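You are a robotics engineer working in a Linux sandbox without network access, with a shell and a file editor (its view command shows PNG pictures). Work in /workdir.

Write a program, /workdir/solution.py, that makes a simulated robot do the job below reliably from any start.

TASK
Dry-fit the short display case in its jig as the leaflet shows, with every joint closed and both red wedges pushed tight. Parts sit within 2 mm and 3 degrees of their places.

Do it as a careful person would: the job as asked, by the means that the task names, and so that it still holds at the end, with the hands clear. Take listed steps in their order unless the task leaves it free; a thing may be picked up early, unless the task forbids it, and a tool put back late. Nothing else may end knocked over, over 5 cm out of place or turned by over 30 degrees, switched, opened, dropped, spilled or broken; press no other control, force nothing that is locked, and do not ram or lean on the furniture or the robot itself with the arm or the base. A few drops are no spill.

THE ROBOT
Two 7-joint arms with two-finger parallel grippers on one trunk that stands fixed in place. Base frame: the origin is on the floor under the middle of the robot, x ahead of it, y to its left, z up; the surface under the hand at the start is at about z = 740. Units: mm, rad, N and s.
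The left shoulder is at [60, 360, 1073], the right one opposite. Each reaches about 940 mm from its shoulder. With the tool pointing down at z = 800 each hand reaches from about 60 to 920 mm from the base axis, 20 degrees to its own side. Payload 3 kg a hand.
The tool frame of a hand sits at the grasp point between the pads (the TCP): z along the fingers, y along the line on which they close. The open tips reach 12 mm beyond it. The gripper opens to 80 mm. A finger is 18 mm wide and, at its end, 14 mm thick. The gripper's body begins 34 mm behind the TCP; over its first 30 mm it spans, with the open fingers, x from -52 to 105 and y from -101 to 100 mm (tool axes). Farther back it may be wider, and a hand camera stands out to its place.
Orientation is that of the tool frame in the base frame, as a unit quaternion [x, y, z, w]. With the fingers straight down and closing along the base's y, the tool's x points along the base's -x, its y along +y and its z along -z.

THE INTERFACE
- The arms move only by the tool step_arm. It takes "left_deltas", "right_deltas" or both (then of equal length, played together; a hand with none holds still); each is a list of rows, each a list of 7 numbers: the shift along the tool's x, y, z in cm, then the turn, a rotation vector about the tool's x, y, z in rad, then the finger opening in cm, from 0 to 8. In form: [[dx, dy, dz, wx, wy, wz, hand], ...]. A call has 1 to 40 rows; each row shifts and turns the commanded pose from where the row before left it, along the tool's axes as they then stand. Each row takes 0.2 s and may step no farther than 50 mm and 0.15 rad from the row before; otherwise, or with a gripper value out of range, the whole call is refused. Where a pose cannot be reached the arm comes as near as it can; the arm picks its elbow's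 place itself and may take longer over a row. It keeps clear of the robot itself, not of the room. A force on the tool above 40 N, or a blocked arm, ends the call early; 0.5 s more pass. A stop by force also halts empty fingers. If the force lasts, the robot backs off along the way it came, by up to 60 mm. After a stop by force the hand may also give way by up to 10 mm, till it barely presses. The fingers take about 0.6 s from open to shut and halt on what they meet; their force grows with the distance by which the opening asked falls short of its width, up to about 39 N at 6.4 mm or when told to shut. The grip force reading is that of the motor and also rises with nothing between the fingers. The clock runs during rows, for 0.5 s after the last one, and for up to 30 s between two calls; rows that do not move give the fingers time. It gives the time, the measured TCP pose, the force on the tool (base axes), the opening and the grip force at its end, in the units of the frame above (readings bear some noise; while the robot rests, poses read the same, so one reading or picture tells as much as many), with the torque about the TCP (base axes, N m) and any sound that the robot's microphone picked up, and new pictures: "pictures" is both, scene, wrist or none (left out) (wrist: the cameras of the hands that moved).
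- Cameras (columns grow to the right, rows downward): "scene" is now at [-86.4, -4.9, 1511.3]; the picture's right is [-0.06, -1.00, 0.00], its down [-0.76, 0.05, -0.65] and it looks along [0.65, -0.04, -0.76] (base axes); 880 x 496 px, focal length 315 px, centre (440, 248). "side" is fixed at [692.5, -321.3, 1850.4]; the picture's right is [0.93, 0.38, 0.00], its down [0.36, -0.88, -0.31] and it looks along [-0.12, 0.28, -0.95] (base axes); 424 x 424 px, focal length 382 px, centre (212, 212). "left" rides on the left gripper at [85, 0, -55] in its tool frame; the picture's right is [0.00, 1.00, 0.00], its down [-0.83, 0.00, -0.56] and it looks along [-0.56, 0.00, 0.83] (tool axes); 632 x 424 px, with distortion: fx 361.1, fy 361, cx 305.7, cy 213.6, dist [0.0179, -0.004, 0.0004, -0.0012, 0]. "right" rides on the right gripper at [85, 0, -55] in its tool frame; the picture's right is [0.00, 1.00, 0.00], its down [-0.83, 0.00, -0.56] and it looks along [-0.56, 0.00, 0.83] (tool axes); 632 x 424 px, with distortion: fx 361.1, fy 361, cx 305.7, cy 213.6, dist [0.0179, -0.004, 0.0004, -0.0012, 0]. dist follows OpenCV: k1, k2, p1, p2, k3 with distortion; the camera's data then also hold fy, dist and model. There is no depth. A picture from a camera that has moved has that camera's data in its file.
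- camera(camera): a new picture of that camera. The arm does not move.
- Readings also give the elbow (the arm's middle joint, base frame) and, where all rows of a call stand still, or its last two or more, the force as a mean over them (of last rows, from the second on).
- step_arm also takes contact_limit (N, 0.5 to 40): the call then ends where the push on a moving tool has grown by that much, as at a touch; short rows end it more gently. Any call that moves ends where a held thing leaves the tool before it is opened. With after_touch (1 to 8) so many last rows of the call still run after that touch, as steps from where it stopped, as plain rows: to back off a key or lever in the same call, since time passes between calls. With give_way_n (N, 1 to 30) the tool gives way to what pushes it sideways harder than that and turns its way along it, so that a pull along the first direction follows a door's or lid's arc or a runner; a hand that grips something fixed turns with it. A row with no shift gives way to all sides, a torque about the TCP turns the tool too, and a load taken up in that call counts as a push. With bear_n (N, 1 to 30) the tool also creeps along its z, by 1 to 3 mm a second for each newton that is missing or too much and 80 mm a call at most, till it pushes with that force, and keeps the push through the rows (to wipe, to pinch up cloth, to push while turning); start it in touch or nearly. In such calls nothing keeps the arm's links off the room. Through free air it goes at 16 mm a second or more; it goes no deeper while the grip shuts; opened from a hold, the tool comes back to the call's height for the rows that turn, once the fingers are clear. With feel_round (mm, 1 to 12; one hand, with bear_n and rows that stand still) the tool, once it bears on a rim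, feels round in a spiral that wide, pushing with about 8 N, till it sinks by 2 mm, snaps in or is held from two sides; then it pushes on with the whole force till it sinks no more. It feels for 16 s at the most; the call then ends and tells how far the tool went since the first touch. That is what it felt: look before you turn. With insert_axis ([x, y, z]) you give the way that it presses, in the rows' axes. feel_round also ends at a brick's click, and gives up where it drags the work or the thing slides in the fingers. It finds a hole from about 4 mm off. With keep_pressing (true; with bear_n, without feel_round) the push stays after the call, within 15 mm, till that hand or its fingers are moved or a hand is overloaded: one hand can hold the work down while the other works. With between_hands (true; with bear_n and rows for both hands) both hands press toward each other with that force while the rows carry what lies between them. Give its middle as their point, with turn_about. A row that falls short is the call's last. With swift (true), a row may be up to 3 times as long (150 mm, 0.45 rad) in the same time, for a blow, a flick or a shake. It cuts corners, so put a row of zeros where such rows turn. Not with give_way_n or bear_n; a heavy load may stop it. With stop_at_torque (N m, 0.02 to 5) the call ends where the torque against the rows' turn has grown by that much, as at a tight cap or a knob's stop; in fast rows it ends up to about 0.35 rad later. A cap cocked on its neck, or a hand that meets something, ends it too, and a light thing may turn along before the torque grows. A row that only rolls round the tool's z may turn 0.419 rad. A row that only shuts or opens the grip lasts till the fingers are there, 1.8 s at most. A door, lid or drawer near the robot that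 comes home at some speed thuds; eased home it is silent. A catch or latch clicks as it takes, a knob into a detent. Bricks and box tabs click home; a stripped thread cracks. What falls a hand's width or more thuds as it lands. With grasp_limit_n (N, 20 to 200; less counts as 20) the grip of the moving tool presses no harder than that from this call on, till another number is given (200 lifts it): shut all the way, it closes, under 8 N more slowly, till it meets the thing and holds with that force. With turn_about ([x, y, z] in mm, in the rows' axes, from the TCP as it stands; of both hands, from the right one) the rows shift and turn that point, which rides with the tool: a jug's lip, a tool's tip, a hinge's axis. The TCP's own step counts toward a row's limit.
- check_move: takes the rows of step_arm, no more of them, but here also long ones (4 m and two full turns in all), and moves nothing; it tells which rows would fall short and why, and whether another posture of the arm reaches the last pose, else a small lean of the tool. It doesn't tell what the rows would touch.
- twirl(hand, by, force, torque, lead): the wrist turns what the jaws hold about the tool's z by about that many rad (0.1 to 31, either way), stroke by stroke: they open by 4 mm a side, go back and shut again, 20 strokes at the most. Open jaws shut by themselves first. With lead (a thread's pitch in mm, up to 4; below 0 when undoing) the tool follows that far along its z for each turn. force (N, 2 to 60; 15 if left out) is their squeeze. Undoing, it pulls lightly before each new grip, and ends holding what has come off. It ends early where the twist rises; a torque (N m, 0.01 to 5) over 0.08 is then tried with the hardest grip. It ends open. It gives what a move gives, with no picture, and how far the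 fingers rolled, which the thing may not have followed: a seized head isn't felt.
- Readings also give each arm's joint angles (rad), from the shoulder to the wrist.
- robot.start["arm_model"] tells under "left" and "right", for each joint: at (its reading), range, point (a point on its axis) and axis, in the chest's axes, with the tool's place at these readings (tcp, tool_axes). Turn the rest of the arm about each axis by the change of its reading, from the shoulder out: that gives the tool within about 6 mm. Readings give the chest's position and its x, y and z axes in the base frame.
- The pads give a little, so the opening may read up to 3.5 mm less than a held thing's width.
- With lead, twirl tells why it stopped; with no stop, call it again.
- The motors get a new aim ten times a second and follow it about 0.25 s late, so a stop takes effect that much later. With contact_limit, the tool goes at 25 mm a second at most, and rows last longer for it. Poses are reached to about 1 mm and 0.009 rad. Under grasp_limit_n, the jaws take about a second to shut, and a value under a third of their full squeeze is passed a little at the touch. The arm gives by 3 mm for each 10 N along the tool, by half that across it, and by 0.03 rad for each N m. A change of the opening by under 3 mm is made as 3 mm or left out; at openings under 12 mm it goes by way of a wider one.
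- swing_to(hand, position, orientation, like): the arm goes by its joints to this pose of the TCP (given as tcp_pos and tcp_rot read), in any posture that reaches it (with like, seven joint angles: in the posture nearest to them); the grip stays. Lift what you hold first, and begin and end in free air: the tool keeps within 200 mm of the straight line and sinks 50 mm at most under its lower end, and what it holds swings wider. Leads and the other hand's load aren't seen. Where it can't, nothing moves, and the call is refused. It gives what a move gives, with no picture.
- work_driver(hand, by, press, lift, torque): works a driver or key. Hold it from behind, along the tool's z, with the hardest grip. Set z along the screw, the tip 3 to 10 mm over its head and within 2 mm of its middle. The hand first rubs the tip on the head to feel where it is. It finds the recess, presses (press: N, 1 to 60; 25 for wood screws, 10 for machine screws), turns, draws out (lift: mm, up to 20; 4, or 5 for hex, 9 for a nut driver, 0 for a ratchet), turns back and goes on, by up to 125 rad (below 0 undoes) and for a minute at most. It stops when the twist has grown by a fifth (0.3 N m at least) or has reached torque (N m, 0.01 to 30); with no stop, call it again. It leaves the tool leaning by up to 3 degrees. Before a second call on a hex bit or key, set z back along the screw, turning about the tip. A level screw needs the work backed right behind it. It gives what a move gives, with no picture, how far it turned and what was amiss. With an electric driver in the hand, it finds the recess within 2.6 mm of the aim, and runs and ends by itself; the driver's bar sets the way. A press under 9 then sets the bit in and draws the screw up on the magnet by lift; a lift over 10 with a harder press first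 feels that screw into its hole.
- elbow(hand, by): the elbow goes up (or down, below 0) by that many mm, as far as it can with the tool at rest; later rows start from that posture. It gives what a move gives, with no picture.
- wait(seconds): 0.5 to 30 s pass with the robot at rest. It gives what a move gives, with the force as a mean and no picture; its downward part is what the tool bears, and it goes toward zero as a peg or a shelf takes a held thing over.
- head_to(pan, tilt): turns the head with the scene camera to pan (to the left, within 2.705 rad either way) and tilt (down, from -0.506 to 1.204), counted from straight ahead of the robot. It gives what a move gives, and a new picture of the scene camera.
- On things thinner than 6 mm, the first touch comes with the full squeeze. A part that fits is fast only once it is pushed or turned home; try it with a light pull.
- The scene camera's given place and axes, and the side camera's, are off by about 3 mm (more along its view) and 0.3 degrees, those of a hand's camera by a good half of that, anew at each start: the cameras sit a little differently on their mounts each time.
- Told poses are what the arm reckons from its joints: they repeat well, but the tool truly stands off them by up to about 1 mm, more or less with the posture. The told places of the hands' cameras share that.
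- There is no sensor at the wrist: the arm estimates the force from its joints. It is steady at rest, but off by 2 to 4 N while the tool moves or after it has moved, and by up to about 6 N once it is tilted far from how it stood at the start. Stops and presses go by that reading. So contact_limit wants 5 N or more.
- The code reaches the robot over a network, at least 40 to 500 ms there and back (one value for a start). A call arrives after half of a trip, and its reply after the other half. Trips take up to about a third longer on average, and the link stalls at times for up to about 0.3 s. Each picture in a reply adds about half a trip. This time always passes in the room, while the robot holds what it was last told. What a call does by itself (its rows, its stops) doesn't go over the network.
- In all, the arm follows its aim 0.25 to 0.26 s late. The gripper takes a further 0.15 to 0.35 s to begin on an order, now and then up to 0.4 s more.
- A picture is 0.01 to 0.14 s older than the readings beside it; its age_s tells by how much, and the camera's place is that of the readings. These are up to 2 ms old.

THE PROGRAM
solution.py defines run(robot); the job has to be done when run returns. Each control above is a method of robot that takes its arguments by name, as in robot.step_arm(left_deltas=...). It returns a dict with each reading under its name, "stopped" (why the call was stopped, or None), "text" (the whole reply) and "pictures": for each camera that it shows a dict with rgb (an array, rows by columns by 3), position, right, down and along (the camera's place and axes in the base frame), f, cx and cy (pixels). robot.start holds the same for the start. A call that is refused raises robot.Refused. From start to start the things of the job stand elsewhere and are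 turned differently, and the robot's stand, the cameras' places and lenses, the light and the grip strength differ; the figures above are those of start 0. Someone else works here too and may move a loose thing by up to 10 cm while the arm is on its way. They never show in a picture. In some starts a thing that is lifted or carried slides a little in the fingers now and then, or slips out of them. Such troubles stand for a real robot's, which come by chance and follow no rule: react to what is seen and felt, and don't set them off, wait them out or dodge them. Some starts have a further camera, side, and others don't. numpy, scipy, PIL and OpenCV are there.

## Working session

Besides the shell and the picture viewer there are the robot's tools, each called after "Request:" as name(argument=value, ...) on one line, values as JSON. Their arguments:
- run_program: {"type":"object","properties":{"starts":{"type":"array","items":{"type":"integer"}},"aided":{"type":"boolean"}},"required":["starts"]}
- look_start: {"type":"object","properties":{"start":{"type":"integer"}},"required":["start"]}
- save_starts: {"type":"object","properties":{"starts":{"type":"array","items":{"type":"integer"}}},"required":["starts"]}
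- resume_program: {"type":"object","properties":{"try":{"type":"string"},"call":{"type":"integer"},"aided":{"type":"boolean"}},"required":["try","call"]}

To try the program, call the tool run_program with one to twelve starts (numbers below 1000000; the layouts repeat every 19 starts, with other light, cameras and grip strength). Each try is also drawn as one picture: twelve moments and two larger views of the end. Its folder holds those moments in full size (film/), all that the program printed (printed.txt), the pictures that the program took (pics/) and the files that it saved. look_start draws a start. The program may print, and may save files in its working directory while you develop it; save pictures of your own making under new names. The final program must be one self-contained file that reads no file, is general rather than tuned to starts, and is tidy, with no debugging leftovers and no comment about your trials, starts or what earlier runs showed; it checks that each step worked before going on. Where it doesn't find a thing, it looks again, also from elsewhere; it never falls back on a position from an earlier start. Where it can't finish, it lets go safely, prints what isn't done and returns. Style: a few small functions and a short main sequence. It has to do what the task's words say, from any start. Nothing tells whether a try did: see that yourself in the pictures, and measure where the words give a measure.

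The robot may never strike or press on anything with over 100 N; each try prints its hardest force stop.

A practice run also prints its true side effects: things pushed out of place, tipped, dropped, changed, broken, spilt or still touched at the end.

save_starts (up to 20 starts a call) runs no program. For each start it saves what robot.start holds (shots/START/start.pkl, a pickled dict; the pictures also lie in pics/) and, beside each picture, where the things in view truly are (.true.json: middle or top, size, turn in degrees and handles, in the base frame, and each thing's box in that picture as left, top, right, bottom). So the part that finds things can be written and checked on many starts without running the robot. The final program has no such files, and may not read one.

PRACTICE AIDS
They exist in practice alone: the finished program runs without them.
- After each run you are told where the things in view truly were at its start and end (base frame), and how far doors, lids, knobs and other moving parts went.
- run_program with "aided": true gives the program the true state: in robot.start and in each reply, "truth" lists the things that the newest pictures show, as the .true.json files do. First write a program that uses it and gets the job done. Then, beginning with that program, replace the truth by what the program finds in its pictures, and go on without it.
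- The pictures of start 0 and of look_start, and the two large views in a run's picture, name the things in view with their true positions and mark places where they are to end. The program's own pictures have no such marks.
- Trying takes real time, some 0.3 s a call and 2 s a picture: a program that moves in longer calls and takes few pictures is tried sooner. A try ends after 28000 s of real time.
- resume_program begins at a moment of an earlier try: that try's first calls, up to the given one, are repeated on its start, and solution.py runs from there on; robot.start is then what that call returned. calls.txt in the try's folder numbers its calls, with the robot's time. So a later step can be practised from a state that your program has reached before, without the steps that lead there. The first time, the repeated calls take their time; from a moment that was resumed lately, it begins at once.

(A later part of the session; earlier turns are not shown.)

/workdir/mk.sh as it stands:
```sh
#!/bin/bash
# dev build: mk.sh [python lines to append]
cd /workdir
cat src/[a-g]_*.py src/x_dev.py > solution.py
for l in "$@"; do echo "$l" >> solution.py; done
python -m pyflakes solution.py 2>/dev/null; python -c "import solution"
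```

```bash
cd /workdir; cat src/g_steps.py src/x_dev.py
```

```text
# ---------------------------------------------------------------- the leaflet's steps

FORWARD, LEFTWARD = 0, 1
WEDGE_BLOCKS = 110, -90
PRESSED = -1.2
TRIES = 8

# For each kind and axis: the tool's pose as it meets the part, from the part's place, and the fingers' opening.
TOUCHES = {
    ("side", FORWARD): (tool_pose(-17.5, 0, 40), 0), ("side", LEFTWARD): (tool_pose(-4.6, -181.2, 28), 0),
    ("end", FORWARD): (tool_pose(-89.5, 0, 40), 0), ("end", LEFTWARD): (tool_pose(0, 32, 29), 80),
    ("board", FORWARD): (tool_pose(-78.6, -6, 20.6), 0), ("board", LEFTWARD): (tool_pose(0, -38, 20.6), 0),
    ("wedge", FORWARD): (tool_pose(-24.6, 0, 24, -0.137), 0), ("wedge", LEFTWARD): (tool_pose(2.5, -54, 22), 0),
}


def push(bench, part, axis, target, force):
    """Push a part in the jig along an axis, till it is at the target or resists with this force; tells which."""
    def tool(along):
        return bench.at(*np.where(np.arange(2) == axis, along, place)) @ touch

    touch, opening = TOUCHES[part.kind, axis]
    place, flat = bench.place(part), [part] * (part.kind in ("board", "wedge"))
    hand = min(bench.hands, key=lambda hand: strain(hand, tool(target), 10) + 30 * (hand not in bench.busy))
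    hand.opening = float(opening)
    bench.travel(hand, raised(tool(place[axis] - 3.5), 75))
    bench.anchor(hand, flat)
    place = bench.place(part)
    start = tool(place[axis] - 3.5)
    hand.go(raised(start, 55 - touch[2, 3] / 2))
    if not hand.move(start, step=5, rest=1, contact_limit=8):
        raise Trouble(f"the fingers met something beside the {part.kind}")
    slowly = target - 4 - force / 1.2
    free = slowly < place[axis] or hand.move(tool(slowly), step=3.5, contact_limit=8)
    free = hand.move(tool(target), step=1, rest=1, contact_limit=force) and free
    reached = (inv(bench.jig.pose) @ hand.where() @ inv(touch))[axis, 3]
    log("  push", part.kind, axis, free, round(place[axis], 2), "->", round(reached, 2), "of", round(target, 2), hand.force, hand.name)
    hand.go(tool(reached - 4), raised(tool(reached - 4), 75), step=12)
    if flat:
        part.pose = tool(max(reached, place[axis])) @ inv(tool(place[axis])) @ part.pose
        bench.anchor(hand, flat)
    return not free or target - reached > force / 8


def close(bench, part, x, y):
    """Push a part of the frame on till it is no longer short of this place."""
    for _ in range(4):
        short = (x, y) - bench.place(part)
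        if short.max() < 1.2:
            return
        push(bench, part, short.argmax(), (x, y)[short.argmax()] + 5, 18)
        bench.inspect(bench.fitted("side", "end"))
    raise Trouble(f"a joint of the {part.kind} does not close")


def lay_far_side(bench):
    """It is laid a little to the right, which leaves the left end some play at the fence."""
    start = bench.at(69.5, -3, 0, -QUARTER)
    part = fetch(bench, "side", start)
    set_down(part, start)
    steer(part, *[bench.at(x, -2.2, -0.3, -QUARTER) for x in (71, 74)])
    let_go(bench, part)


def seat_far_side(bench, side):
    bench.inspect([side])
    close(bench, side, 72.3, -8)


def behind(part, at):
    """How far each tip of a held part is short of where it would be at this pose."""
    tips = np.outer([1, -1], part.shape.high * [1, 0, 0])
    return (apply(at, tips) - apply(held_at(part), tips))[:, 0]


def slide_in(part, place):
    """Slide a held part into a joint: past the edge of the shoulder with some play, and then along the shoulder.

    place gives the part's pose from how far it is short of home and from its play at the shoulder.
    """
    for play, snug in ((1.5, -0.5), (2.2, 0.2), (1.5, -1.2), (0.8, 0.8)):
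        steer(part, *[place(short, play) for short in (21, 19.5, 18, 13.5)])
        lead(part, place(13.5, snug), place(-2.5, snug), step=1.2, contact_limit=24)
        log("  slide_in", play, snug, behind(part, place(0, 0)))
        if behind(part, place(0, 0)).max() < 2.2:
            return
    lead(part, place(22, 0.8), step=2, contact_limit=20)
    raise Trouble(f"the {part.kind} does not go into its joint")


def lay_left_end(bench):
    line = bench.place(bench.fitted("side")[0])[1] + 152
    start = bench.at(-27, 150.5, 0)
    part = fetch(bench, "end", start)
    set_down(part, start)
    slide_in(part, lambda short, play: bench.at(0.5 - short, min(line + play, 152.8), PRESSED))
    let_go(bench, part)


def seat_left_end(bench, end):
    side = bench.fitted("side")[0]
    push(bench, side, LEFTWARD, 4, 12)
    bench.inspect([side, end])
    close(bench, end, 0.3, 152.3)
    close(bench, side, 72, 0.4)


def board_line(bench, number):
    return bench.place(bench.fitted("side")[0])[1] + 119.1 - 47.75 * number


def lay_board(bench):
    """The first board is laid a finger's room from the end, the others beside the one before."""
    number = len(bench.fitted("board"))
    y = board_line(bench, number)
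    start = bench.at(-18, y - 1.5, 6) if number else bench.at(-13, y - 33, 6)
    part = fetch(bench, "board", start)
    start = start @ pose(-64 - inv(part.pose)[0, 3])
    set_down(part, start)
    if number:
        steer(part, *[start @ pose(x, 1.5, -0.3) for x in (0.5, 1)])
    let_go(bench, part)


def seat_board(bench, board):
    line = board_line(bench, len(bench.fitted("board")) - 1)
    for _ in range(5):
        x, y = bench.place(board)
        if y < line - 1:
            push(bench, board, LEFTWARD, line + 0.8, 6)
        elif x < -0.3:
            push(bench, board, FORWARD, 3.5, 8)
        else:
            return
    raise Trouble("a board does not go into the groove")


def lay_right_end(bench):
    line = bench.place(bench.fitted("side")[0])[1] - 152
    start = bench.at(-27, line - 2.5, 0, np.pi)
    part = fetch(bench, "end", start)
    set_down(part, start)
    slide_in(part, lambda short, play: bench.at(0.5 - short, line - play, PRESSED, np.pi))
    let_go(bench, part)


def seat_right_end(bench, end):
    bench.inspect(bench.fitted("end", "side"))
    close(bench, bench.fitted("end")[0], 0.3, 151)
    close(bench, end, 0.3, -153.5)


def lay_near_side(bench):
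    """It goes askew onto the right end first, whose tip then follows it, and after that onto the left end."""
    def place(left_short, right_short, y):
        return bench.at(-71.5 - (left_short + right_short) / 2, y, PRESSED, QUARTER + (left_short - right_short) / 304)

    tips = [apply(bench.in_jig(end), np.array([[-76, 0, 0], [76, 0, 0]])) for end in bench.fitted("end")]
    left, right = [tip[tip[:, 0].argmin(), 1] for tip in tips]
    start = raised(place(30, 23, right + 152.5), -PRESSED)
    part = fetch(bench, "side", start)
    set_down(part, start)
    for y in right + 152 + np.array([0.5, 1.1, -0.1, 0.8, 0.2, -0.7, 1.7]):
        steer(part, place(28, 21, y), place(26.5, 19.5, y), place(25, 18, y), place(19, 8, y))
        log("  peck", round(left, 2), round(right, 2), round(y, 2), behind(part, place(0, 0, y)))
        if behind(part, place(0, 0, y))[1] < 11:
            slide_in(part, lambda short, play: place(short, min(short, 8), left - 152 - play))
            return let_go(bench, part)
        lead(part, place(28, 21, y), step=2, contact_limit=20)
    raise Trouble("the near side does not go onto the right end")


def seat_near_side(bench, side):
    end = bench.fitted("end")[1]
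    push(bench, end, LEFTWARD, -143, 20)
    bench.inspect(bench.fitted("end", "side"))
    close(bench, side, -72, 0)
    close(bench, end, -0.3, -151.3)


def wedge_line(bench):
    return bench.place(bench.fitted("side")[1])[0] - 28.9


def lay_wedge(bench):
    """The first wedge is laid between the blocks, a finger's room from the case; the second beyond the case's end."""
    start = bench.at(*((wedge_line(bench) - 1.5, -176) if bench.fitted("wedge") else (-136, 20)), 0, -QUARTER)
    part = fetch(bench, "wedge", start)
    set_down(part, start)
    let_go(bench, part)


def seat_wedge(bench, wedge):
    block = WEDGE_BLOCKS[bench.fitted("wedge").index(wedge)]
    if bench.place(wedge)[0] < wedge_line(bench) - 5:
        push(bench, wedge, FORWARD, wedge_line(bench) + 1, 6)
    if not push(bench, wedge, LEFTWARD, block + 16, 20) or bench.place(wedge)[1] < block + 3:
        raise Trouble("a wedge is not tight")
    wedge.tight = bench.place(wedge)[1]


def lay_divider(bench):
    """A divider is tilted so that one lower edge finds the housings, and is righted against their wall."""
    def tilted(angle, x, y, z):
        return rim @ pose(x, y, z, roll=-angle) @ pose(0, -2.87)

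    slot = HOUSINGS[len(bench.fitted("divider"))]
    far, near = [apply(side.pose, np.array([side.pose[1, 0] * -slot, -4.8, 52])) for side in bench.fitted("side")]
    rim = pose(*(far + near)[:2] / 2, bench.jig.pose[2, 3] + 52, np.arctan2(*(far - near)[1::-1]))
    part = fetch(bench, "divider", raised(rim, -40))
    for x in (0, 0.7, -0.7):
        part.hand.go(raised(tilted(0.2, x, 0, 0), 10) @ inv(part.pose), step=10)
        set_down(part, tilted(0.2, x, 0, -0.6))
        lead(part, tilted(0.2, x, 3.6, -4), step=1.5, contact_limit=20)
        if lead(part, tilted(0.1, x, 3.4, -6), tilted(0, x, 3, -8), step=1.5, contact_limit=20)[2] < 3:
            if lead(part, raised(rim, -36), step=4, contact_limit=15)[2] < 4:
                lead(part, raised(rim, -43), step=1.5, contact_limit=15)
                return let_go(bench, part)
        log("  divider retry")
        lead(part, raised(held_at(part), 10 + (rim - held_at(part))[2, 3]), step=4)
        gauge(part.hand.look(), part)
    raise Trouble("a divider does not go into its housings")


def seat_divider(bench, divider):
    bench.inspect(bench.fitted("side", "wedge") + [divider])
    if bench.in_jig(divider)[2, 3] > 13.4:
        hand, top = bench.busy[0], bench.at(*bench.place(divider), 52 + TIP) @ DOWN
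        hand.opening = 0.0
        bench.travel(hand, raised(top, 30))
        hand.move(raised(top, -3), step=1.5, rest=1, contact_limit=15)
        bench.inspect([divider])
    if bench.in_jig(divider)[2, 3] > 13.4:
        raise Trouble("a divider is not down in its housings")
    for wedge in bench.fitted("wedge"):
        if bench.place(wedge)[1] < wedge.tight - 1.2 or not bench.loose():
            seat_wedge(bench, wedge)


def verify(bench):
    """Measure the finished case once more."""
    bench.inspect(bench.fitted("side", "end", "wedge", "divider"))
    for part, place in zip(bench.fitted("side") + bench.fitted("end"), ((72.5, 0.6), (-71.5, 0.6), (0.6, 152.5), (0.6, -151.4))):
        close(bench, part, *place)


Step = namedtuple("Step", "name lay seat")
STEPS = ([Step("the far side", lay_far_side, seat_far_side), Step("the left end", lay_left_end, seat_left_end)]
         + [Step("the boards", lay_board, seat_board)] * 6
         + [Step("the right end", lay_right_end, seat_right_end), Step("the near side", lay_near_side, seat_near_side)]
         + [Step("the wedges", lay_wedge, seat_wedge)] * 2 + [Step("the dividers", lay_divider, seat_divider)] * 7)


def assemble(bench):
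    """Look at the table, and go on with the leaflet from where the work stands."""
    bench.survey()
    for step in STEPS[bench.done:]:
        log("==", bench.done, step.name, "t =", max(hand.reply["t"] for hand in bench.hands))
        if len(bench.fitted()) == bench.done:
            step.lay(bench)
        step.seat(bench, bench.fitted()[-1])
        bench.done += 1
    verify(bench)


def withdraw(bench):
    """End with the hands empty and clear of the work."""
    with suppress(Trouble):
        free_hands(bench)
        for hand in bench.busy:
            bench.park(hand)


def run(robot):
    bench, troubles, finished = Bench(robot), Counter(), False
    while not finished and max(troubles.values(), default=0) < TRIES:
        try:
            if troubles:
                free_hands(bench)
            assemble(bench)
            finished = True
        except Trouble as trouble:
            log("TROUBLE", trouble, [(p.kind, show(held_at(p)), p.hand.width) for p in bench.parts if p.hand])
            print(f"Trouble: {trouble}.")
            troubles[len(bench.fitted())] += 1
    withdraw(bench)
    if not finished:
        log("GAVE UP")
        print("Not done:", ", ".join(dict.fromkeys(step.name for step in STEPS[bench.done:])) or "closing the joints")
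    else: log("ALL DONE")

import os, pickle, time
np.set_printoptions(precision=2, suppress=True, linewidth=170)
def show(p): return f'({p[0,3]:.2f},{p[1,3]:.2f},{p[2,3]:.2f} yaw {np.degrees(yaw_of(p)):.2f} tilt {np.degrees(p[2,0]):.2f},{np.degrees(p[2,1]):.2f})'
def tw(m): return '[' + ' '.join(f'{v:.2f}' for v in to_twist(m) * [1, 1, 1, 57.3, 57.3, 57.3]) + ']'
CALLS = [0]
def log(*a):
    with open('log.txt', 'a') as f: print(f'c{CALLS[0]}', *a, file=f)

def describe(g):
    h = inv(sole(g.part.kind, g.way.face)) @ g.way.hold; r = to_twist(g.way.pick @ inv(g.way.hold))[3:] * 57.3 * (g.part.kind not in REVERSIBLE)
    return f'{g.part.kind} {g.hand.name} {g.cost:.0f} (f{g.way.face} x{h[0,3]:.0f} z{h[2,3]:.0f} p{np.degrees(np.arcsin(min(1, np.hypot(h[0,2], h[1,2])))):.0f} t{r[0]:.0f} o{g.way.opening} yaw {np.degrees(yaw_of(g.part.pose @ g.way.pick)):.0f})'

class Counting:
    def __init__(self, robot): self._r = robot; self.start = robot.start; self.Refused = robot.Refused
    def __getattr__(self, name):
        def call(**k):
            CALLS[0] += 1
            return getattr(self._r, name)(**k)
        return call

LOOKS_TAKEN = []
_look = Hand.look
def look(self):
    view = _look(self)
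    LOOKS_TAKEN.append(dict(call=CALLS[0], hand=self.name, place=self.told[:3, 3].copy(), opening=self.width, pose=view.pose.copy(),
                            bodies=[(b.kind, b.pose, b.fitted, b.hand and b.hand.name) for b in THE[0].bodies() if b], mount=(self.mount.told, self.mount.pose, self.mount.grey)))
    pickle.dump(LOOKS_TAKEN, open('looks.pkl', 'wb'))
    return view
Hand.look = look
THE = [None]

DROPS = {}
RANDOM = np.random.default_rng()
_carry = carry
def carry(bench, part, goal):
    if DROPS.get(part.kind, 0) >= RANDOM.uniform() and goal[2, 3] > TABLE + 10 and abs((inv(bench.jig.pose) @ goal)[0, 3]) < 140:
        DROPS[part.kind] *= DECAY
        hand, lowest = part.hand, apply(goal, part.shape.solids)[..., 2].min()
        legs = [hand.aim] + bench.way(hand, raised(goal, CLEAR - lowest) @ inv(part.pose))
        poses = [at for a, b in zip(legs, legs[1:]) for at in hand.path(a, b, 35)]
        poses += poses[-1:] * 4
        n = RANDOM.integers(len(poses))
        rows = [hand.row(at) for at in poses[:n + 4]]
        for row in rows[n:]: row[6] = min(8, part.way.width / 10 + 0.5)
        rows += [[0] * 6 + [rows[-1][6]]] * 3
        for first in range(0, len(rows), 40):
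            hand.read(hand.robot.step_arm(**{hand.name + "_deltas": rows[first:first + 40]}))
        hand.load = None
        raise Trouble('dropped on purpose')
    _carry(bench, part, goal)

DECAY = 0.0
_run = run
def run(robot):
    _run(Counting(robot))
_init = Bench.__init__
def init(self, robot):
    _init(self, robot); THE[0] = self
Bench.__init__ = init
```

```bash
cd /workdir; cat src/b_vision.py src/c_find.py
```

```text
# ---------------------------------------------------------------- pictures

def camera_pose(picture):
    axes = np.column_stack([picture["right"], picture["down"], picture["along"]])
    return from_twist(np.r_[picture["position"], Rotation.from_matrix(axes).as_rotvec()])


def finger_solids(opening):
    """Both fingers in the tool frame."""
    half = opening / 2
    return np.array([solid * [1, side, 1] for side in (-1, 1) for solid in (
        box(-9.5, 9.5, half, half + 14.5, -8, 12),
        prism([(half + 1, -8), (half + 16, -5), (half + 28, -36), (half + 1, -36)], -11, 11, (2, 0, 1)))])


class Mount:
    """The pose of a hand's camera in the tool frame, as told and as found, and how it renders grey."""

    def __init__(self, told):
        self.told, self.pose = told, told.copy()
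        self.grey = None


class View:
    """One picture of a hand's camera, with the pose that the tool had."""

    def __init__(self, picture, mount, opening, place):
        self.told = camera_pose(picture) @ inv(mount.told)
        self.told[:3, 3] = place
        self.pose = self.told.copy()
        self.mount = mount
        self.lens = np.array([[picture["f"], 0, picture["cx"]], [0, picture.get("fy", picture["f"]), picture["cy"]],
                              [0, 0, 1]])
        rgb = np.asarray(picture["rgb"], np.float32)
        source = cv2.initUndistortRectifyMap(self.lens, np.array(picture.get("dist", [0.0] * 5)), None, self.lens,
                                             rgb.shape[1::-1], cv2.CV_32FC1)
        self.image = cv2.remap(cv2.GaussianBlur(rgb, (0, 0), 0.6), *source, cv2.INTER_CUBIC)
        self.free = (ndimage.binary_erosion(self.image.max(-1) > 0, iterations=5)
                     & ~self.covered(apply(inv(mount.pose), finger_solids(opening)), 4))

    def camera(self):
        return self.pose @ self.mount.pose

    def project(self, points):
        """Pixels of points given in the camera's frame."""
        return points[..., :2] / np.maximum(points[..., 2:], 1) * self.lens.diagonal()[:2] + self.lens[:2, 2]

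    def covered(self, solids, rim):
        """The pixels that solids, given in the camera's frame, cover together with a rim."""
        mask = np.zeros(self.image.shape[:2], np.uint8)
        for solid in solids:
            if solid[:, 2].min() > 20:
                cv2.fillConvexPoly(mask, cv2.convexHull(self.project(solid).round().astype(np.int32)), 1)
        return cv2.dilate(mask, np.ones((2 * rim + 1,) * 2, np.uint8)) > 0

    def shows(self, pixels):
        column, row = np.clip(pixels.round(), 0, np.array(self.free.shape[::-1]) - 1).astype(int).T
        return self.free[row, column]

    @staticmethod
    def sample(pixels, image):
        flat = pixels.reshape(len(pixels), -1, 2).astype(np.float32)
        values = cv2.remap(image, flat, None, cv2.INTER_CUBIC, borderMode=cv2.BORDER_REPLICATE)
        return values.reshape(*pixels.shape[:-1], -1)

    def placed(self, body):
        """The pose of a body in the camera's frame."""
        return inv(self.mount.pose if body.hand else self.camera()) @ body.pose

    def visible(self, body, bodies):
        """The numbers of a body's edge points that the picture shows; fewer of them where it is far."""
        local = apply(self.placed(body), body.shape.points)
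        stride = (local[:, 2] / 60).round().clip(1, 4)
        seen = np.flatnonzero((np.arange(len(local)) % stride == 0) & (local[:, 2] > 20)
                              & self.shows(self.project(local)))
        for other in bodies:
            solids = apply(self.placed(other), other.shape.solids)
            outline, pixels = self.project(solids.reshape(-1, 3)), self.project(local[seen])
            behind = ((pixels > outline.min(0)) & (pixels < outline.max(0))).all(1) | (solids[..., 2].min() < 20)
            if behind.any():
                behind[behind] = hidden(local[seen[behind]], np.zeros(3), solids)
                seen = seen[~behind]
        return seen

    def edges(self, body, seen, reach):
        """For the seen edge points: the way across them, how far off the picture's edge is, and how strong.

        The offset counts in pixels, or in steps of 0.45 mm where the body is so near that these are longer.
        """
        at = self.placed(body)
        points = apply(at, body.shape.points[seen])
        pixels = self.project(points)
        along = self.project(points + body.shape.directions[seen] @ at[:3, :3].T) - pixels
        along /= np.maximum(norm(along, axis=1, keepdims=True), 1e-6)
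        across = along[:, ::-1] * [1, -1] * np.maximum(0.45 * self.lens[0, 0] / points[:, 2:], 1)
        steps = np.arange(-reach - 1, reach + 1.01, 0.5)
        strips = (pixels[:, None, None] + steps[:, None, None] * across[:, None, None]
                  + np.arange(-2, 3)[:, None] * along[:, None, None])
        profile = np.log(self.sample(strips, self.image).mean(2).clip(0) + 25)
        slope = norm(profile[:, 2:] - profile[:, :-2], axis=-1)
        before, here, after = slope[:, :-2], slope[:, 1:-1], slope[:, 2:]
        merit = ((here >= before) & (here >= after)) * np.minimum(here, 0.15)
        best = np.arange(len(points)), (merit * np.exp(-0.5 * (steps[2:-2] / reach) ** 2)).argmax(1)
        bend = np.minimum(before[best] - 2 * here[best] + after[best], -1e-6)
        offset = steps[2:-2][best[1]] + np.clip(0.25 * (before[best] - after[best]) / bend, -0.25, 0.25)
        return across / (across ** 2).sum(1, keepdims=True).clip(1), offset, merit[best] / 0.15


def edge_terms(view, body, seen, reach):
    """Weighted pixel errors of a body's edges, and how they change with each pose they rest on."""
    across, offset, strength = view.edges(body, seen, reach)
    weight = np.sqrt(0.5 * strength * (strength > 0.3) / (1 + (3 * offset / reach) ** 2) ** 2)
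    local = apply(view.placed(body), body.shape.points[seen])
    depth = local[:, 2:]
    pull = np.c_[across, -(across * local[:, :2]).sum(1, keepdims=True) / depth] * view.lens[0, 0] / depth
    chain = {body: (inv(view.placed(body)), 1), view.mount: (np.eye(4), -1)}
    if not body.hand:
        chain[view] = (view.mount.pose, -1)
    slopes = {}
    for owner, (frame, sign) in chain.items():
        force = pull @ frame[:3, :3].T
        slopes[owner] = sign * weight[:, None] * np.c_[force, np.cross(apply(frame, local), force)]
    return weight * offset, slopes


def fit(views, used, bodies, slack, reaches, expected=()):
    """Move the poses named in slack till the used bodies lie on the edges seen.

    Each has its spread round where it is at first, or round the pose that expected gives for it.
    """
    owners = list(slack)
    first = [dict(expected).get(owner, owner.pose) for owner in owners]
    firmness = 1 / np.concatenate([slack[owner] for owner in owners]) ** 2
    for stage, reach in enumerate(reaches):
        if stage % 3 == 0:
            pairs = [(view, body, view.visible(body, bodies)) for view in views for body in used]
        moved = np.concatenate([to_twist(inv(at) @ owner.pose) for at, owner in zip(first, owners)])
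        normal, right = np.diag(firmness), -firmness * moved
        for view, body, seen in pairs:
            if len(seen) > 3:
                errors, slopes = edge_terms(view, body, seen, reach)
                rows = np.hstack([slopes.get(owner, np.zeros((len(errors), 6))) for owner in owners])
                normal, right = normal + rows.T @ rows, right + rows.T @ errors
        for owner, step in zip(owners, np.linalg.solve(normal, right).reshape(-1, 6)):
            owner.pose = owner.pose @ from_twist(step)


def spread(xy, z, tilt, yaw):
    return np.array([xy, xy, z, tilt, tilt, yaw])


def matches(views, body, bodies):
    """For each edge point of a body that a view should show: whether it does."""
    hits = [np.zeros(0, bool)]
    for view in views:
        seen = view.visible(body, bodies)
        if len(seen):
            _, offset, strength = view.edges(body, seen, 2)
            hits.append((abs(offset) < 1) & (strength > 0.3))
    return np.concatenate(hits)


def support(hits):
    return hits.mean() if len(hits) > 15 else 0.0

# ---------------------------------------------------------------- finding things

TABLE = 740.0
NEAR_RIGHT, FAR_LEFT = np.array([280, -650]), np.array([1080, 850])
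BENCH = box(-165, 420, -600, 600, -40, -12)
CELL = 2.0
SEATED, LEVEL, ASKEW = spread(3, 0.5, 0.005, 0.02), spread(6, 0.7, 0.004, 0.1), spread(6, 6, 0.15, 0.1)

# A tint is red over green, green over blue and brightness, against the table's grey, with their leeways.
CHERRY = (0.47, 0.38, 0.13), (0.13, 0.15, 0.45)
WALNUT = (0.30, 0.19, -0.37), (0.13, 0.14, 0.45)
MAPLE = (0.09, 0.17, 0.65), (0.11, 0.11, 0.3)
RED = (0.96, 0.29, -0.26), (0.3, 0.25, 0.6)
GREY = (0.05, 0.10, 0.25), (0.12, 0.14, 0.6)
WHITE = (0.02, 0.03, 0.65), (0.12, 0.14, 0.42)

# The top face looked for: its tint and size, its height over the thing's foot, and that foot's over the table.
Look = namedtuple("Look", "count tint size top foot")
LOOKS = {
    "jig": Look(1, GREY, (116, 282), 6, 12),
    "side": Look(2, CHERRY, (320, 16), 52, 0),
    "end": Look(2, CHERRY, (160, 16), 52, 0),
    "board": Look(6, WALNUT, (139, 47), 5.2, 16),
    "wedge": Look(2, RED, (80, 40), 24, 0),
    "divider": Look(7, MAPLE, (139, 6), 39.8, 9),
}


def tints(view):
    red, green, blue = cv2.split(np.log(view.image.clip(2) / view.mount.grey))
    return cv2.merge([red - green, green - blue, (red + green + blue) / 3])


def tinted(view, tint):
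    """For each pixel, from 0 to 1: how well it has this tint."""
    wanted, leeway = np.float32(tint)
    return 1 / (1 + (((tints(view) - wanted) / leeway) ** 2).sum(-1) ** 2)


def level_map(views, tint, corner):
    """How well a level plane over the table has a tint in the views, with rows along x and columns along y."""
    shape = tuple(int(length / CELL) for length in FAR_LEFT - NEAR_RIGHT)
    total, count = np.zeros((2, *shape), np.float32)
    for view in views:
        warp = view.lens @ (inv(view.camera()) @ pose(*corner))[:3, [1, 0, 3]] * [CELL, CELL, 1]
        like, shown = (cv2.warpPerspective(np.float32(image), warp, shape[::-1], flags=cv2.WARP_INVERSE_MAP | 1)
                       for image in (tinted(view, tint), view.free))
        depth = np.add.outer(warp[2, 1] * np.arange(shape[0]), warp[2, 0] * np.arange(shape[1])) + warp[2, 2]
        weight = shown * (depth > 50) * (300 / depth.clip(50)) ** 3
        total += weight * like
        count += weight
    return total / np.maximum(count, 1e-6)


def template(size, yaw):
    """Weights that sum to one over a turned rectangle and to minus one over a rim round it."""
    half = np.ceil((norm(size) / 2 + 14) / CELL)
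    x, y = np.mgrid[-half:half + 1, -half:half + 1] * CELL
    gap = np.maximum(abs(x * np.cos(yaw) + y * np.sin(yaw)) - size[0] / 2,
                     abs(y * np.cos(yaw) - x * np.sin(yaw)) - size[1] / 2)
    top, rim = gap < 0, (gap > 2) & (gap < 12)
    return np.float32(top / top.sum() - rim / rim.sum())


def candidates(views, look):
    """Poses at which such a thing seems to stand in its usual way, the likeliest first."""
    corner = np.r_[NEAR_RIGHT, TABLE + look.foot + look.top]
    like = level_map(views, look.tint, corner)
    yaws = np.radians(np.arange(-90, 90, 3))
    scores = np.array([cv2.filter2D(like, -1, template(look.size, yaw), borderType=cv2.BORDER_CONSTANT)
                       for yaw in yaws])
    best = scores.max(0)
    peaks = np.argwhere((best >= cv2.dilate(best, np.ones((15, 15)))) & (best > 0.2))
    for row, column in sorted(peaks, key=lambda peak: -best[tuple(peak)])[:look.count + 12]:
        yield pose(*corner + [CELL * row, CELL * column, -look.top], yaws[scores[:, row, column].argmax()])


def clearest(views, body, count):
    """The views that show the most of a body, in the most detail."""
    def worth(view):
        local = apply(view.placed(body), body.shape.points)
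        return (view.shows(view.project(local)) / local[:, 2].clip(50) ** 2).sum()

    return sorted(views, key=worth, reverse=True)[:count]


def best_fit(views, body, poses, others, slack=LEVEL):
    """Fit a body to the views from each of these poses and keep the best, the first if in doubt; gives its support."""
    results, others = [], [other for other in others if other is not body] + [body]
    for body.pose in poses:
        loose = [copy(view) for view in views]
        fit(loose, [body], others, {body: slack, **{view: spread(0.3, 0.3, 0.0005, 0.0005) for view in loose}},
            (7, 5, 4, 3, 2, 2))
        hits = matches(loose, body, others)
        results.append(((support(hits) - 0.3) * len(hits) - 2 * bool(results), support(hits), body.pose))
    _, score, body.pose = max(results, key=lambda result: result[0])
    return score


def nudges(sizes):
    """Small moves of a thing, once and twice these sizes along and about each of its axes."""
    return [np.eye(4)] + [from_twist(step * times) for step in np.diag(sizes) if step.any() for times in (-1, 1, -2, 2)]


def track(views, body, others, slack=LEVEL, sizes=(4, 2, 0, 0, 0, 0.04)):
    """Fit a body to the views from round where it is thought to be; gives its support."""
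    for _ in range(2):
        score = best_fit(views, body, [body.pose @ nudge for nudge in nudges(sizes)], others, slack)
        if score > 0.8:
            break
    return score


def overlap(body, other):
    """Whether a body's middle line runs through another body."""
    core = body.shape.middle + np.outer([-0.3, 0, 0.3], (body.shape.high - body.shape.low) * [1, 0, 0])
    return clearance(apply(body.pose, core), other.solids()).min() < 1


def find(views, kind, known):
    """The things of a kind that stand in their usual way, apart from the known bodies."""
    found, turns = [], (0,) if kind in REVERSIBLE else (0, np.pi)
    for at in candidates(views, LOOKS[kind]):
        body = Body(kind, at)
        near = clearest(views, body, 4)
        for shifts in ([(0, 0)], product((0, -5, 5), repeat=2)):
            if len(found) < LOOKS[kind].count and not any(overlap(Body(kind, at), other) for other in known + found):
                poses = [at @ pose(x, y, 0, turn) for (x, y), turn in product(shifts, turns)]
                score = best_fit(near, body, poses, known + found)
                if score > (0.85 if len(poses) <= 2 else 0.72) and not any(overlap(body, other) for other in found):
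                    found.append(body)
                if score < 0.3 or body in found:
                    break
    return found


def rack_under(parts):
    """The rack in which these parts lie, side by side."""
    yaw = np.median([wrap(2 * yaw_of(part.pose)) / 2 for part in parts])
    return Body(parts[0].kind + " rack", pose(*np.mean([part.pose[:2, 3] for part in parts], 0), TABLE, yaw))


def calibrate(views, jig):
    """Find how the cameras sit on the hands, and the jig's exact place, from many views of the jig."""
    jig.pose = pose(*jig.pose[:2, 3], TABLE + 12, yaw_of(jig.pose))
    locked = []
    for view in views:
        seen = Body("jig", jig.pose)
        if track([view], seen, [], spread(5, 5, 0.005, 0.005), (4, 4, 0, 0, 0, 0)) > 0.5:
            view.pose = jig.pose @ inv(seen.pose) @ view.pose
            locked.append(view)
    slack = {jig: spread(5, 0.3, 0.0005, 0.03), **{view.mount: spread(2, 2, 0.004, 0.004) for view in locked},
             **{view: spread(0.4, 0.4, 0.0007, 0.0007) for view in locked}}
    fit(locked, [jig], [jig], slack, (3, 3, 3, 2, 2, 2), {view: view.told for view in locked})
    log("calibrated", len(locked), show(jig.pose), [round(support(matches([view], jig, [jig])), 2) for view in views[-6:]])


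def find_leaflet(views, jig):
    """The leaflet's pose behind the jig: white inside its foot and flanks, and not white outside."""
    corners = SHAPES["leaflet"].solids[0]
    foot, up = (corners[0] + corners[4]) / 2, corners[3] - corners[0]
    border = ([(0, y, 0.02, 0) for y in np.linspace(-200, 200, 15)]
              + [(rise, 210 * side, 0, -6 * side) for rise in np.linspace(0.05, 0.65, 10) for side in (-1, 1)])
    pairs = np.array([[foot + (rise + sign * rise_in) * up + [0, y + sign * y_in, 0] for sign in (1, -1)]
                      for rise, y, rise_in, y_in in border])
    trials = [jig.pose @ pose(x, y, TABLE - jig.pose[2, 3], yaw) for x in range(110, 400, 6)
              for y in range(-150, 151, 6) for yaw in np.radians(range(-12, 13, 3))]
    points = np.array([apply(trial, pairs) for trial in trials], np.float32)
    score = 0
    for view in views:
        pixels = view.project(apply(np.float32(inv(view.camera())), points))
        white = view.sample(pixels, np.where(view.free, tinted(view, WHITE), np.nan))
        score += np.nansum(white[:, :, 0, 0] - white[:, :, 1, 0], 1)
    return Body("leaflet", trials[np.argmax(score)])
```

```bash
cd /workdir; cat src/c_hunt.py; cat tmp/t27.py tmp/fake.py tmp/ed.py
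```

```text
# ---------------------------------------------------------------- finding a part that has fallen

TINT_BINS, TINT_LOW, TINT_STEP = (64, 64, 14), np.array([-0.4, -0.5, -2.2]), np.array([0.03, 0.025, 0.25])

# The stages of the random search: its stride, its rounds, the trials for each pose and the poses kept.
STAGES = (12, 1, 1, 1000), (12, 10, 2, 300), (6, 10, 4, 100), (3, 12, 10, 30), (1.5, 12, 20, 30)


def cast(origins, rays, solids):
    """For each ray: the number of the first face that it meets, counted through all solids, and how far along."""
    faces, lengths = np.full(len(rays), -1), np.full(len(rays), 1e4, np.float32)
    for number, (normals, offsets) in enumerate(zip(*map(np.float32, planes(solids)))):
        closing = normals @ rays.T + 1e-9
        crossing = (offsets[:, None] - normals @ origins.T) / closing
        entries = np.where(closing < 0, crossing, 0)
        entry = entries.max(0)
        met = (entry < np.where(closing > 0, crossing, np.inf).min(0)) & (entry < lengths)
        faces[met], lengths[met] = 6 * number + entries[:, met].argmax(0), entry[met]
    return faces, lengths


def scenery(known):
    """The solids of the table and the known bodies, and a name for the stuff of each; the last is for all else."""
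    solids = [apply(known[0].pose, BENCH)] + [solid for body in known for solid in body.solids()]
    stuffs = [f"jig {number}" if body.kind == "jig" else body.kind
              for body in known for number in range(len(body.shape.solids))]
    return np.array(solids), ["table", *stuffs, "beyond"]


class Study:
    """A view at half its size, with the faces and stuffs that it should show."""

    def __init__(self, view, known):
        solids, stuffs = scenery(known)
        self.view, self.free, camera = view, view.free[::2, ::2], np.float32(view.camera())
        rows, columns = 2 * np.indices(self.free.shape)
        rays = np.c_[columns.ravel(), rows.ravel(), np.ones(rows.size)] @ (camera[:3, :3] @ inv(view.lens)).T
        faces, lengths = cast(camera[None, :3, 3], np.float32(rays), solids)
        self.faces, self.heights = faces.reshape(rows.shape), (camera[2, 3] + lengths * rays[:, 2]).reshape(rows.shape)
        self.masks = {stuff: (np.array(stuffs) == stuff)[self.faces // 6] for stuff in set(stuffs)}
        bins = (cv2.pyrDown(tints(view)) - TINT_LOW) / TINT_STEP
        self.bins = np.ravel_multi_index(bins.astype(int).transpose(2, 0, 1), TINT_BINS, "clip")

    def evidence(self, kind, palette):
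        """For each pixel, from -1 to 1: how much its tint speaks for one more part of this kind.

        What stands tall may hide that part, and so never speaks against it.
        """
        own = np.mean([palette[other] for other in LOOKS if LOOKS[other].tint is LOOKS[kind].tint], 0)[self.bins]
        usual = 1e-4 + np.max([ndimage.binary_dilation(mask, iterations=2) * palette[stuff][self.bins]
                               for stuff, mask in self.masks.items()], 0)
        return self.free * (own / (own + 6 * usual) - (self.heights < TABLE + 27) * usual / (usual + 6 * own))

    def stray_edges(self):
        """The edges that no known thing accounts for, as vectors at twice their angle."""
        image = np.log(self.view.image.clip(0) + 25)
        edges = -((cv2.Sobel(image, -1, 1, 0) + 1j * cv2.Sobel(image, -1, 0, 1)) ** 2).sum(-1)
        edges /= abs(edges) + 0.4
        plain = ndimage.maximum_filter(self.faces, 3) == ndimage.minimum_filter(self.faces, 3)
        plain &= self.free & ~self.masks["beyond"] & ~self.masks["leaflet"]
        return cv2.pyrDown(np.dstack([edges.real, edges.imag])) * plain[..., None]


def palette_of(views, known):
    """How often each stuff has each tint."""
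    counts = defaultdict(lambda: np.zeros(TINT_BINS))
    for study in (Study(view, known) for view in views):
        for stuff, mask in study.masks.items():
            np.add.at(counts[stuff].reshape(-1), study.bins[ndimage.binary_erosion(mask & study.free, iterations=2)], 1)
    return defaultdict(lambda: np.zeros(np.prod(TINT_BINS)), {
        stuff: ndimage.gaussian_filter(count / max(count.sum(), 1), (0.8, 0.8, 1.2)).ravel()
        for stuff, count in counts.items()})


def blurred(layers, width):
    """Evidence and edges, blurred; the wood's grain is taken out of the edges."""
    near, wide = (cv2.GaussianBlur(layers, (0, 0), sigma) for sigma in (width, 2 * width + 2))
    return np.dstack([near[..., 0], (near - wide)[..., 1:] * 5 * (width + 1)])


def lattice(half, stride):
    """Weights of a span's two ends for points along it: the ends themselves, and others well within."""
    first = min((stride + 2) / half / 4, 0.25)
    shares = np.r_[0, np.linspace(first, 1 - first, max(int(half / (stride / 2 + 3)), 2)), 1]
    return np.float32(np.c_[1 - shares, shares])


def merit(view, layers, half, stride, places, turns):
    """How well boxes of this half size cover the evidence in a view with their near faces, and follow its edges."""
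    camera, total = np.float32(inv(view.camera())), 0
    middles, axes = apply(camera, np.float32(places)), camera[:3, :3] @ np.float32(turns)
    axes *= -np.sign(middles[:, None] @ axes) * half
    for facing, across in enumerate(([1, 2], [0, 2], [0, 1])):
        corners = (middles + axes[..., facing])[:, None] + QUADRANTS @ axes[..., across].swapaxes(1, 2)
        pixels, (u, v) = np.float32(view.project(corners) / 2), (lattice(length, stride) for length in half[across])
        values = cv2.remap(layers, np.kron(u, v) @ pixels, None, cv2.INTER_LINEAR).reshape(-1, len(u), len(v), 3)
        a, b, c, d = pixels.view(np.complex64)[..., 0].T
        areas = abs((np.c_[c - a, d - b, c - a, d - b] * np.c_[b - a, b - a, d - c, d - c].conj()).imag)
        score = (areas @ np.kron(u[1:-1], v[1:-1]).T * values[:, 1:-1, 1:-1, 0].reshape(len(places), -1)).mean(1)
        for border, span in zip((values[:, 0], values[:, -1], values[:, :, 0], values[:, :, -1]),
                                (b - a, d - c, c - a, d - b)):
            score += (span ** 2 / (abs(span) + 1) * (border[:, 1:-1].mean(1) @ [0, 1, -1j])).real
        total += score * (corners[..., 2].min(1) > 30) * ((corners[:, 0] * axes[..., facing]).sum(1) < 0)
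    return total


def scattered(half, known, areas, random, count=16000):
    """Random places and turns of a box that lies on the things in these areas, half of them flat."""
    angles = random.uniform(-1, 1, (count, 3)) * [np.pi, 0.5, np.pi]
    angles[::2, :2] = (angles[::2, :2] / QUARTER).round() * QUARTER
    turns = Rotation.from_euler("xyz", angles).as_matrix()
    places = np.c_[random.uniform(*random.choice(areas, count).swapaxes(0, 1)), np.full(count, TABLE + 100)]
    depths = cast(places, np.tile([0.0, 0, -1], (count, 1)), scenery(known)[0])[1]
    places[:, 2] += abs(turns[:, 2]) @ half - depths.clip(0, 100)
    return places, turns


def hunt(views, kind, known, palette, areas):
    """A few poses of its middle in which a part, however it lies, best bears out the views: a random search."""
    half, random = np.float32(SHAPES[kind].high - SHAPES[kind].low) / 2, np.random.default_rng()
    layers = [np.float32(np.dstack([study.evidence(kind, palette), study.stray_edges()]))
              for study in (Study(view, known) for view in views)]
    places, turns = scattered(half, known, areas, random)
    radii = half[[[1, 2], [0, 2], [0, 1]]].max(1)
    for stride, rounds, trials, kept in STAGES:
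        fields, count = [blurred(layer, stride / 3) for layer in layers], len(places)
        for _ in range(rounds):
            steps = stride * random.normal(size=(trials * count, 6)) * random.lognormal(-0.7, 1, (trials * count, 1))
            steps[random.uniform(size=steps.shape) < 0.5] = steps[:count] = 0
            places, turns = np.tile(places, (trials, 1)), np.tile(turns, (trials, 1, 1))
            places += (turns @ steps[:, :3, None])[..., 0]
            turns = turns @ Rotation.from_rotvec(steps[:, 3:] / radii).as_matrix()
            scores = sum(merit(view, field, half, stride, places, turns) for view, field in zip(views, fields))
            scores[places[:, 2] - abs(turns[:, 2]) @ half < TABLE - 4] = -np.inf
            best = scores.reshape(trials, count).argmax(0) * count + np.arange(count)
            places, turns, scores = places[best], turns[best], scores[best]
        best = np.argsort(-scores)[:kept]
        places, turns = places[best], turns[best]
    log("  hunted", kind, places[0], round(scores.max()))
    poses = []
    for place, turn in zip(places, turns):
        if all(norm(place - at[:3, 3]) + 25 * norm(abs(turn.T @ at[:3, :3]) - np.eye(3)) > 6 for at in poses):
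            poses.append(from_twist(np.r_[place, Rotation.from_matrix(turn).as_rotvec()]))
    return poses[:3]


def find_fallen(views, kind, known, palette, middle):
    """A part that lies about where its middle has this pose; None if the views do not bear one out."""
    foot = pose(*-SHAPES[kind].middle)
    body = Body(kind, middle @ foot)
    near, others, score = clearest(views, body, 7), [other for other in known if "rack" not in other.kind], 0
    poses = hunt(near, kind, known, palette, [middle[:2, 3] + [[-100], [100]]])
    poses += [poses[0] @ pose(x) for x in (-5, 5)]
    flips = [np.eye(4), pose(yaw=np.pi), pose(pitch=np.pi), pose(roll=np.pi)][:FLIPS[kind]]
    poses = [at @ flip for at, flip in product(poses, flips)]
    for _ in range(6):
        last, score = score, best_fit(near[:5], body, [at @ foot for at in poses], others, ASKEW)
        if score < last + 0.01 or score > 0.93:
            break
        poses = [body.pose @ inv(foot) @ change for change in flips + nudges((5, 4, 4, 0.2, 0.05, 0.05))[1:]]
    if FLIPS[kind] < 4 and body.pose[2, 2] < 0:
        body.pose = body.pose @ inv(foot) @ pose(pitch=np.pi) @ foot
    log("  fallen", kind, show(body.pose), round(score, 2))
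    return body if score > 0.65 and not any(overlap(body, other) for other in others) else None
for f in ('dev','cases'): exec(open(f'/workdir/tmp/{f}.py').read())
OUT=[]
def log(*a): OUT.append(a)
ims=[]
for arg in sys.argv[1:]:
    run,_,only=arg.partition(':'); done=[]; shades=None
    for c0,c1,kind,p,old,scan,circle in seeks(run):
        if only and str(c1) not in only.split(','): continue
        if not circle or not only and (any(k==kind and norm(q-p)<60 for k,q in done) or len(done)>3): continue
        done.append((kind,p))
        if shades is None: V,B,racks=first_survey(run); shades=palette_of(V,B+racks)
        known=seen(run,circle[-1])[1]; V=[seen(run,q)[0] for q in scan]; C=[seen(run,q)[0] for q in circle]; t=time.time()
        if sum(b.kind==kind for b in known)>=LOOKS[kind].count or any(v.mount.grey is None for v in V): continue
        OUT.clear(); P1=hunt(V,kind,known+racks,shades,[(NEAR_RIGHT,FAR_LEFT),p+[[-150],[150]]]); t1=time.time()-t; foot=pose(*-SHAPES[kind].middle)
        b=find_fallen(V+C,kind,known+racks,shades,P1[0]); t2=time.time()-t-t1
        print(run[:3],run[9:],c1,kind,'was',old[-5:].strip(') '),'now',OUT[-1][-1],OUT[-1][2],OUT[0][3],OUT[1][3],*([round(norm((b.pose@inv(foot))[:3,3]-o[2])) for o in OUT[:2]] if b else ['NONE']),round(t1),round(t2),'s',flush=True)
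        if only and b: ims+=[draw(v,[b],1) for v in clearest(V+C,b,3)]
if ims: sheet(ims,3)
exec(open('/workdir/tmp/dev.py').read()); exec(open('/workdir/tmp/cases.py').read())
for f in ('f_bench','g_steps'): exec(compile(open(f'/workdir/src/{f}.py').read(),f,'exec'))
s=open('/workdir/src/x_dev.py').read(); exec(s[s.index('def describe'):s.index('class Counting')])
class R:
    def __init__(self,s): self.start=pickle.load(open(f'/workdir/shots/{s%19}/start.pkl','rb'))
def bench_at(run,call=None):
    b=Bench(R(int(run.split('start')[1]))); L=looks(run); B=seen(run,call or list(L)[-1])[1]
    b.jig,b.leaflet,b.parts=B[0],B[1],B[2:]; b.racks=first_survey(run)[2]
    return b
class F:
    def __init__(self,n): self.p='/workdir/src/'+n+'.py'; self.s=open(self.p).read()
    def sub(self,a,b):
        assert self.s.count(a)==1,(self.p,a,self.s.count(a)); self.s=self.s.replace(a,b); return self.save()
    def between(self,a,b,new):
        i=self.s.index(a); j=self.s.index(b,i) if b else len(self.s); self.s=self.s[:i]+new+self.s[j:]; return self.save()
    def save(self): open(self.p,'w').write(self.s); return self
```

```bash
cd /workdir; ls runs | grep 024 | tr '\n' ' '; cat tmp/dev.py tmp/cases.py; (time timeout 500 python tmp/t27.py 024_start38 024_start41) 2>&1 | tail -15
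```

```text
024_start32 024_start33 024_start34 024_start35 024_start36 024_start37 024_start38 024_start39 024_start40 024_start41 024_start42 024_start43 import sys,json,glob,pickle,time,numpy as np,cv2
from PIL import Image
np.set_printoptions(precision=2,suppress=True,linewidth=170)
import os
for f in ('a_shapes','b_vision','c_find','c_hunt','d_hand','e_plan'):
    if os.path.exists(f'/workdir/src/{f}.py'): exec(compile(open(f'/workdir/src/{f}.py').read(),f,'exec'))
def loadpic(f):
    c=json.load(open(f.replace('.png','.json')))
    for k in ('position','right','down','along','dist'):
        if k in c: c[k]=np.array(c[k],float)
    c['rgb']=np.asarray(Image.open(f).convert('RGB')); return c
KIND={'grooved cherry side':('side',0),'cherry end piece':('end',-90),'red wedge':('wedge',0),'walnut back board':('board',90),'short maple divider':('divider',90)}
def truth(s):
    T=json.load(open(f'/workdir/shots/{s%19}/pics/000_scene.true.json'))['things']
    return [Body(KIND[t['name']][0],pose(*t['centre'][:2],t['foot_top_z'][0],np.radians(t['yaw']+KIND[t['name']][1]))) for t in T]
OFF={'left':np.array([.1,.6,-.65]),'right':np.array([0,1.05,.6])}
def oldview(f,m,opening):
    c=loadpic(f); n=m.told.copy(); n[:3,3]=85,0,-55
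    return View(c,m,opening,(camera_pose(c)@inv(n))[:3,3]-OFF['left' if 'left' in f else 'right'])
def loadviews(run,s,n=9):
    d=pickle.load(open(f'/workdir/shots/{s}/start.pkl','rb')); out={}
    for h in('left','right'):
        T=from_twist(np.r_[d[h+'_tcp_pos'],Rotation.from_quat(d[h+'_tcp_rot']).as_rotvec()])
        m=Mount(inv(T)@camera_pose(d['pictures'][h]))
        out[h]=[oldview(f,m,80.1) for f in sorted(glob.glob(f'{run}/pics/*_{h}.png'))[1:1+n]]
    return out
def draw(view,bodies,sc=2,gamma=.75):
    im=cv2.resize(((view.image.clip(0,255)/255)**gamma*255).astype('uint8'),None,fx=sc,fy=sc,interpolation=cv2.INTER_CUBIC)
    for b in bodies:
        seen=view.visible(b,bodies)
        for p in view.project(apply(view.placed(b),b.shape.points[seen])): cv2.circle(im,tuple(int(v) for v in ((p+.5)*sc-.5).round()),1 if sc>=2 else 0,(0,255,255),-1)
    return im[::-1,::-1]
def sheet(ims,cols,out='/workdir/tmp/a.png'):
    ims=list(ims)
    while len(ims)%cols: ims.append(np.zeros_like(ims[0]))
    Image.fromarray(np.vstack([np.hstack(ims[i:i+cols]) for i in range(0,len(ims),cols)])).save(out)
STARTS=[1,2,3,5,6,7,9,12,14,15,16,17]
def survey_views(s,n=6):
    V=loadviews(f'/workdir/runs/006_start{s}',s,n)
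    for h in V: V[h][0].mount.grey=np.median(np.concatenate([v.image[v.free][::7] for v in V[h][:6]]),0)
    return V
def show(p): return f'({p[0,3]:.2f},{p[1,3]:.2f},{p[2,3]:.2f} yaw {np.degrees(yaw_of(p)):.2f} tilt {np.degrees(p[2,0]):.2f},{np.degrees(p[2,1]):.2f})'
def state(run,k):
    S=pickle.load(open(f'/workdir/runs/{run}/state{k}.pkl','rb')); M={}
    for n,h in zip(('left','right'),S['hands']):
        M[n]=Mount(h['mt']); M[n].pose=h['mp']; M[n].grey=h['grey']
    B=[Body('jig',S['jig']),Body('leaflet',S['leaflet'])]
    for kind,at,f in S['parts']: B.append(Body(kind,at)); B[-1].fitted=f
    return M,B
def pics(run): return sorted(f for f in glob.glob(f'/workdir/runs/{run}/pics/*.png') if 'left' in f or 'right' in f)
def viewof(f,M,opening=80): return oldview(f,M['left' if 'left' in f else 'right'],opening)
def tw(m): return '[' + ' '.join(f'{v:.2f}' for v in to_twist(m) * [1, 1, 1, 57.3, 57.3, 57.3]) + ']'
def log(*a): print(*a)

@lru_cache(None)
def looks(run):
    L=pickle.load(open(f'/workdir/runs/{run}/looks.pkl','rb'))
    P=sorted((f for f in pics(run) if not os.path.basename(f).startswith('000')),key=lambda f:int(os.path.basename(f).split('_')[0]))
    assert len(P)==len(L) and all(l['hand'] in p for l,p in zip(L,P)),(len(P),len(L))
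    return {l['call']:(l,p) for l,p in zip(L,P)}
def seen(run,call):
    l,p=looks(run)[call]; m=Mount(l['mount'][0]); m.pose,m.grey=l['mount'][1:]
    v=View(loadpic(p),m,l['opening'],l['place']); v.pose=l['pose']; B=[]
    for kind,at,f,h in l['bodies']:
        b=Body(kind,at); b.fitted=f; b.hand=h; B.append(b)
    return v,B
import re
def first_survey(run):
    L=looks(run); T=open(f'runs/{run}/log.txt').read()
    c=list(L)[17]; later=[q for q in L if q>c]
    s=int(re.search(r'^c(\d+) sight',T,re.M)[1]); B=seen(run,s)[1]
    racks=[rack_under([b for b in B if b.kind==k]) for k in REVERSIBLE]
    mounts={}
    for q in later:
        mounts.setdefault(L[q][0]['hand'],L[q][0]['mount'])
    V=[]
    for q in [q for q in L if q<=c]:
        v=seen(run,q)[0]
        if L[q][0]['hand'] in mounts and mounts[L[q][0]['hand']][2] is not None: v.mount.pose,v.mount.grey=mounts[L[q][0]['hand']][1:]; V.append(v)
    return V,B,racks
def seeks(run):
    T=open(f'runs/{run}/log.txt').read(); L=looks(run)
    for c0,kind,x,y,c1,old in re.findall(r"^c(\d+) +seek (\w+) \[ *([-\d.]+) +([-\d.]+) *\].*?^c(\d+) +fallen \w+ (.*?)$",T,re.M|re.S):
        c0,c1=int(c0),int(c1)
        yield c0,c1,kind,np.array([float(x),float(y)]),old,[q for q in L if q<=c0][-12:],[q for q in L if c0<q<=c1]
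def show_evidence(study,e):
    im=cv2.pyrDown(study.view.image).clip(0,255).astype('uint8')
    a=np.dstack([e[...,0].clip(0)*255,np.hypot(e[...,1],e[...,2]).clip(0,1)*255,(-e[...,0]).clip(0)*160]).astype('uint8')
    return np.hstack([im[::-1,::-1],a[::-1,::-1]])
024 38 232 board was 0.91 now 0.86 (545.85,496.89,756.10 yaw -5.05 tilt -0.07,1.45) 3631 23048 2 1 12 14 s
024 38 286 board was 0.99 now 0.99 (529.40,263.99,740.07 yaw 8.31 tilt -0.12,0.60) 7970 21897 1 1 11 6 s
024 41 105 end was 0.96 now 0.96 (510.42,182.64,765.23 yaw -53.72 tilt 0.06,-50.94) 6234 23978 4 1 12 8 s
024 41 480 divider was 0.97 now 0.97 (540.57,315.31,740.30 yaw 0.35 tilt -0.05,0.42) 4047 8216 0 1 12 7 s
024 41 547 divider was 0.97 now 0.98 (464.32,315.07,739.97 yaw 0.42 tilt 0.00,0.09) 4252 11014 1 0 12 6 s
024 41 601 divider was 0.98 now 0.95 (527.83,209.69,789.39 yaw 82.35 tilt -18.40,-54.25) 5929 20667 2 1 12 7 s

real	2m14.465s
user	3m25.332s
sys	0m2.006s
```

```bash
cd /workdir; cp -r src tmp/src_026; ./mk.sh "TRIES=4"
```

```text
(no output)
```

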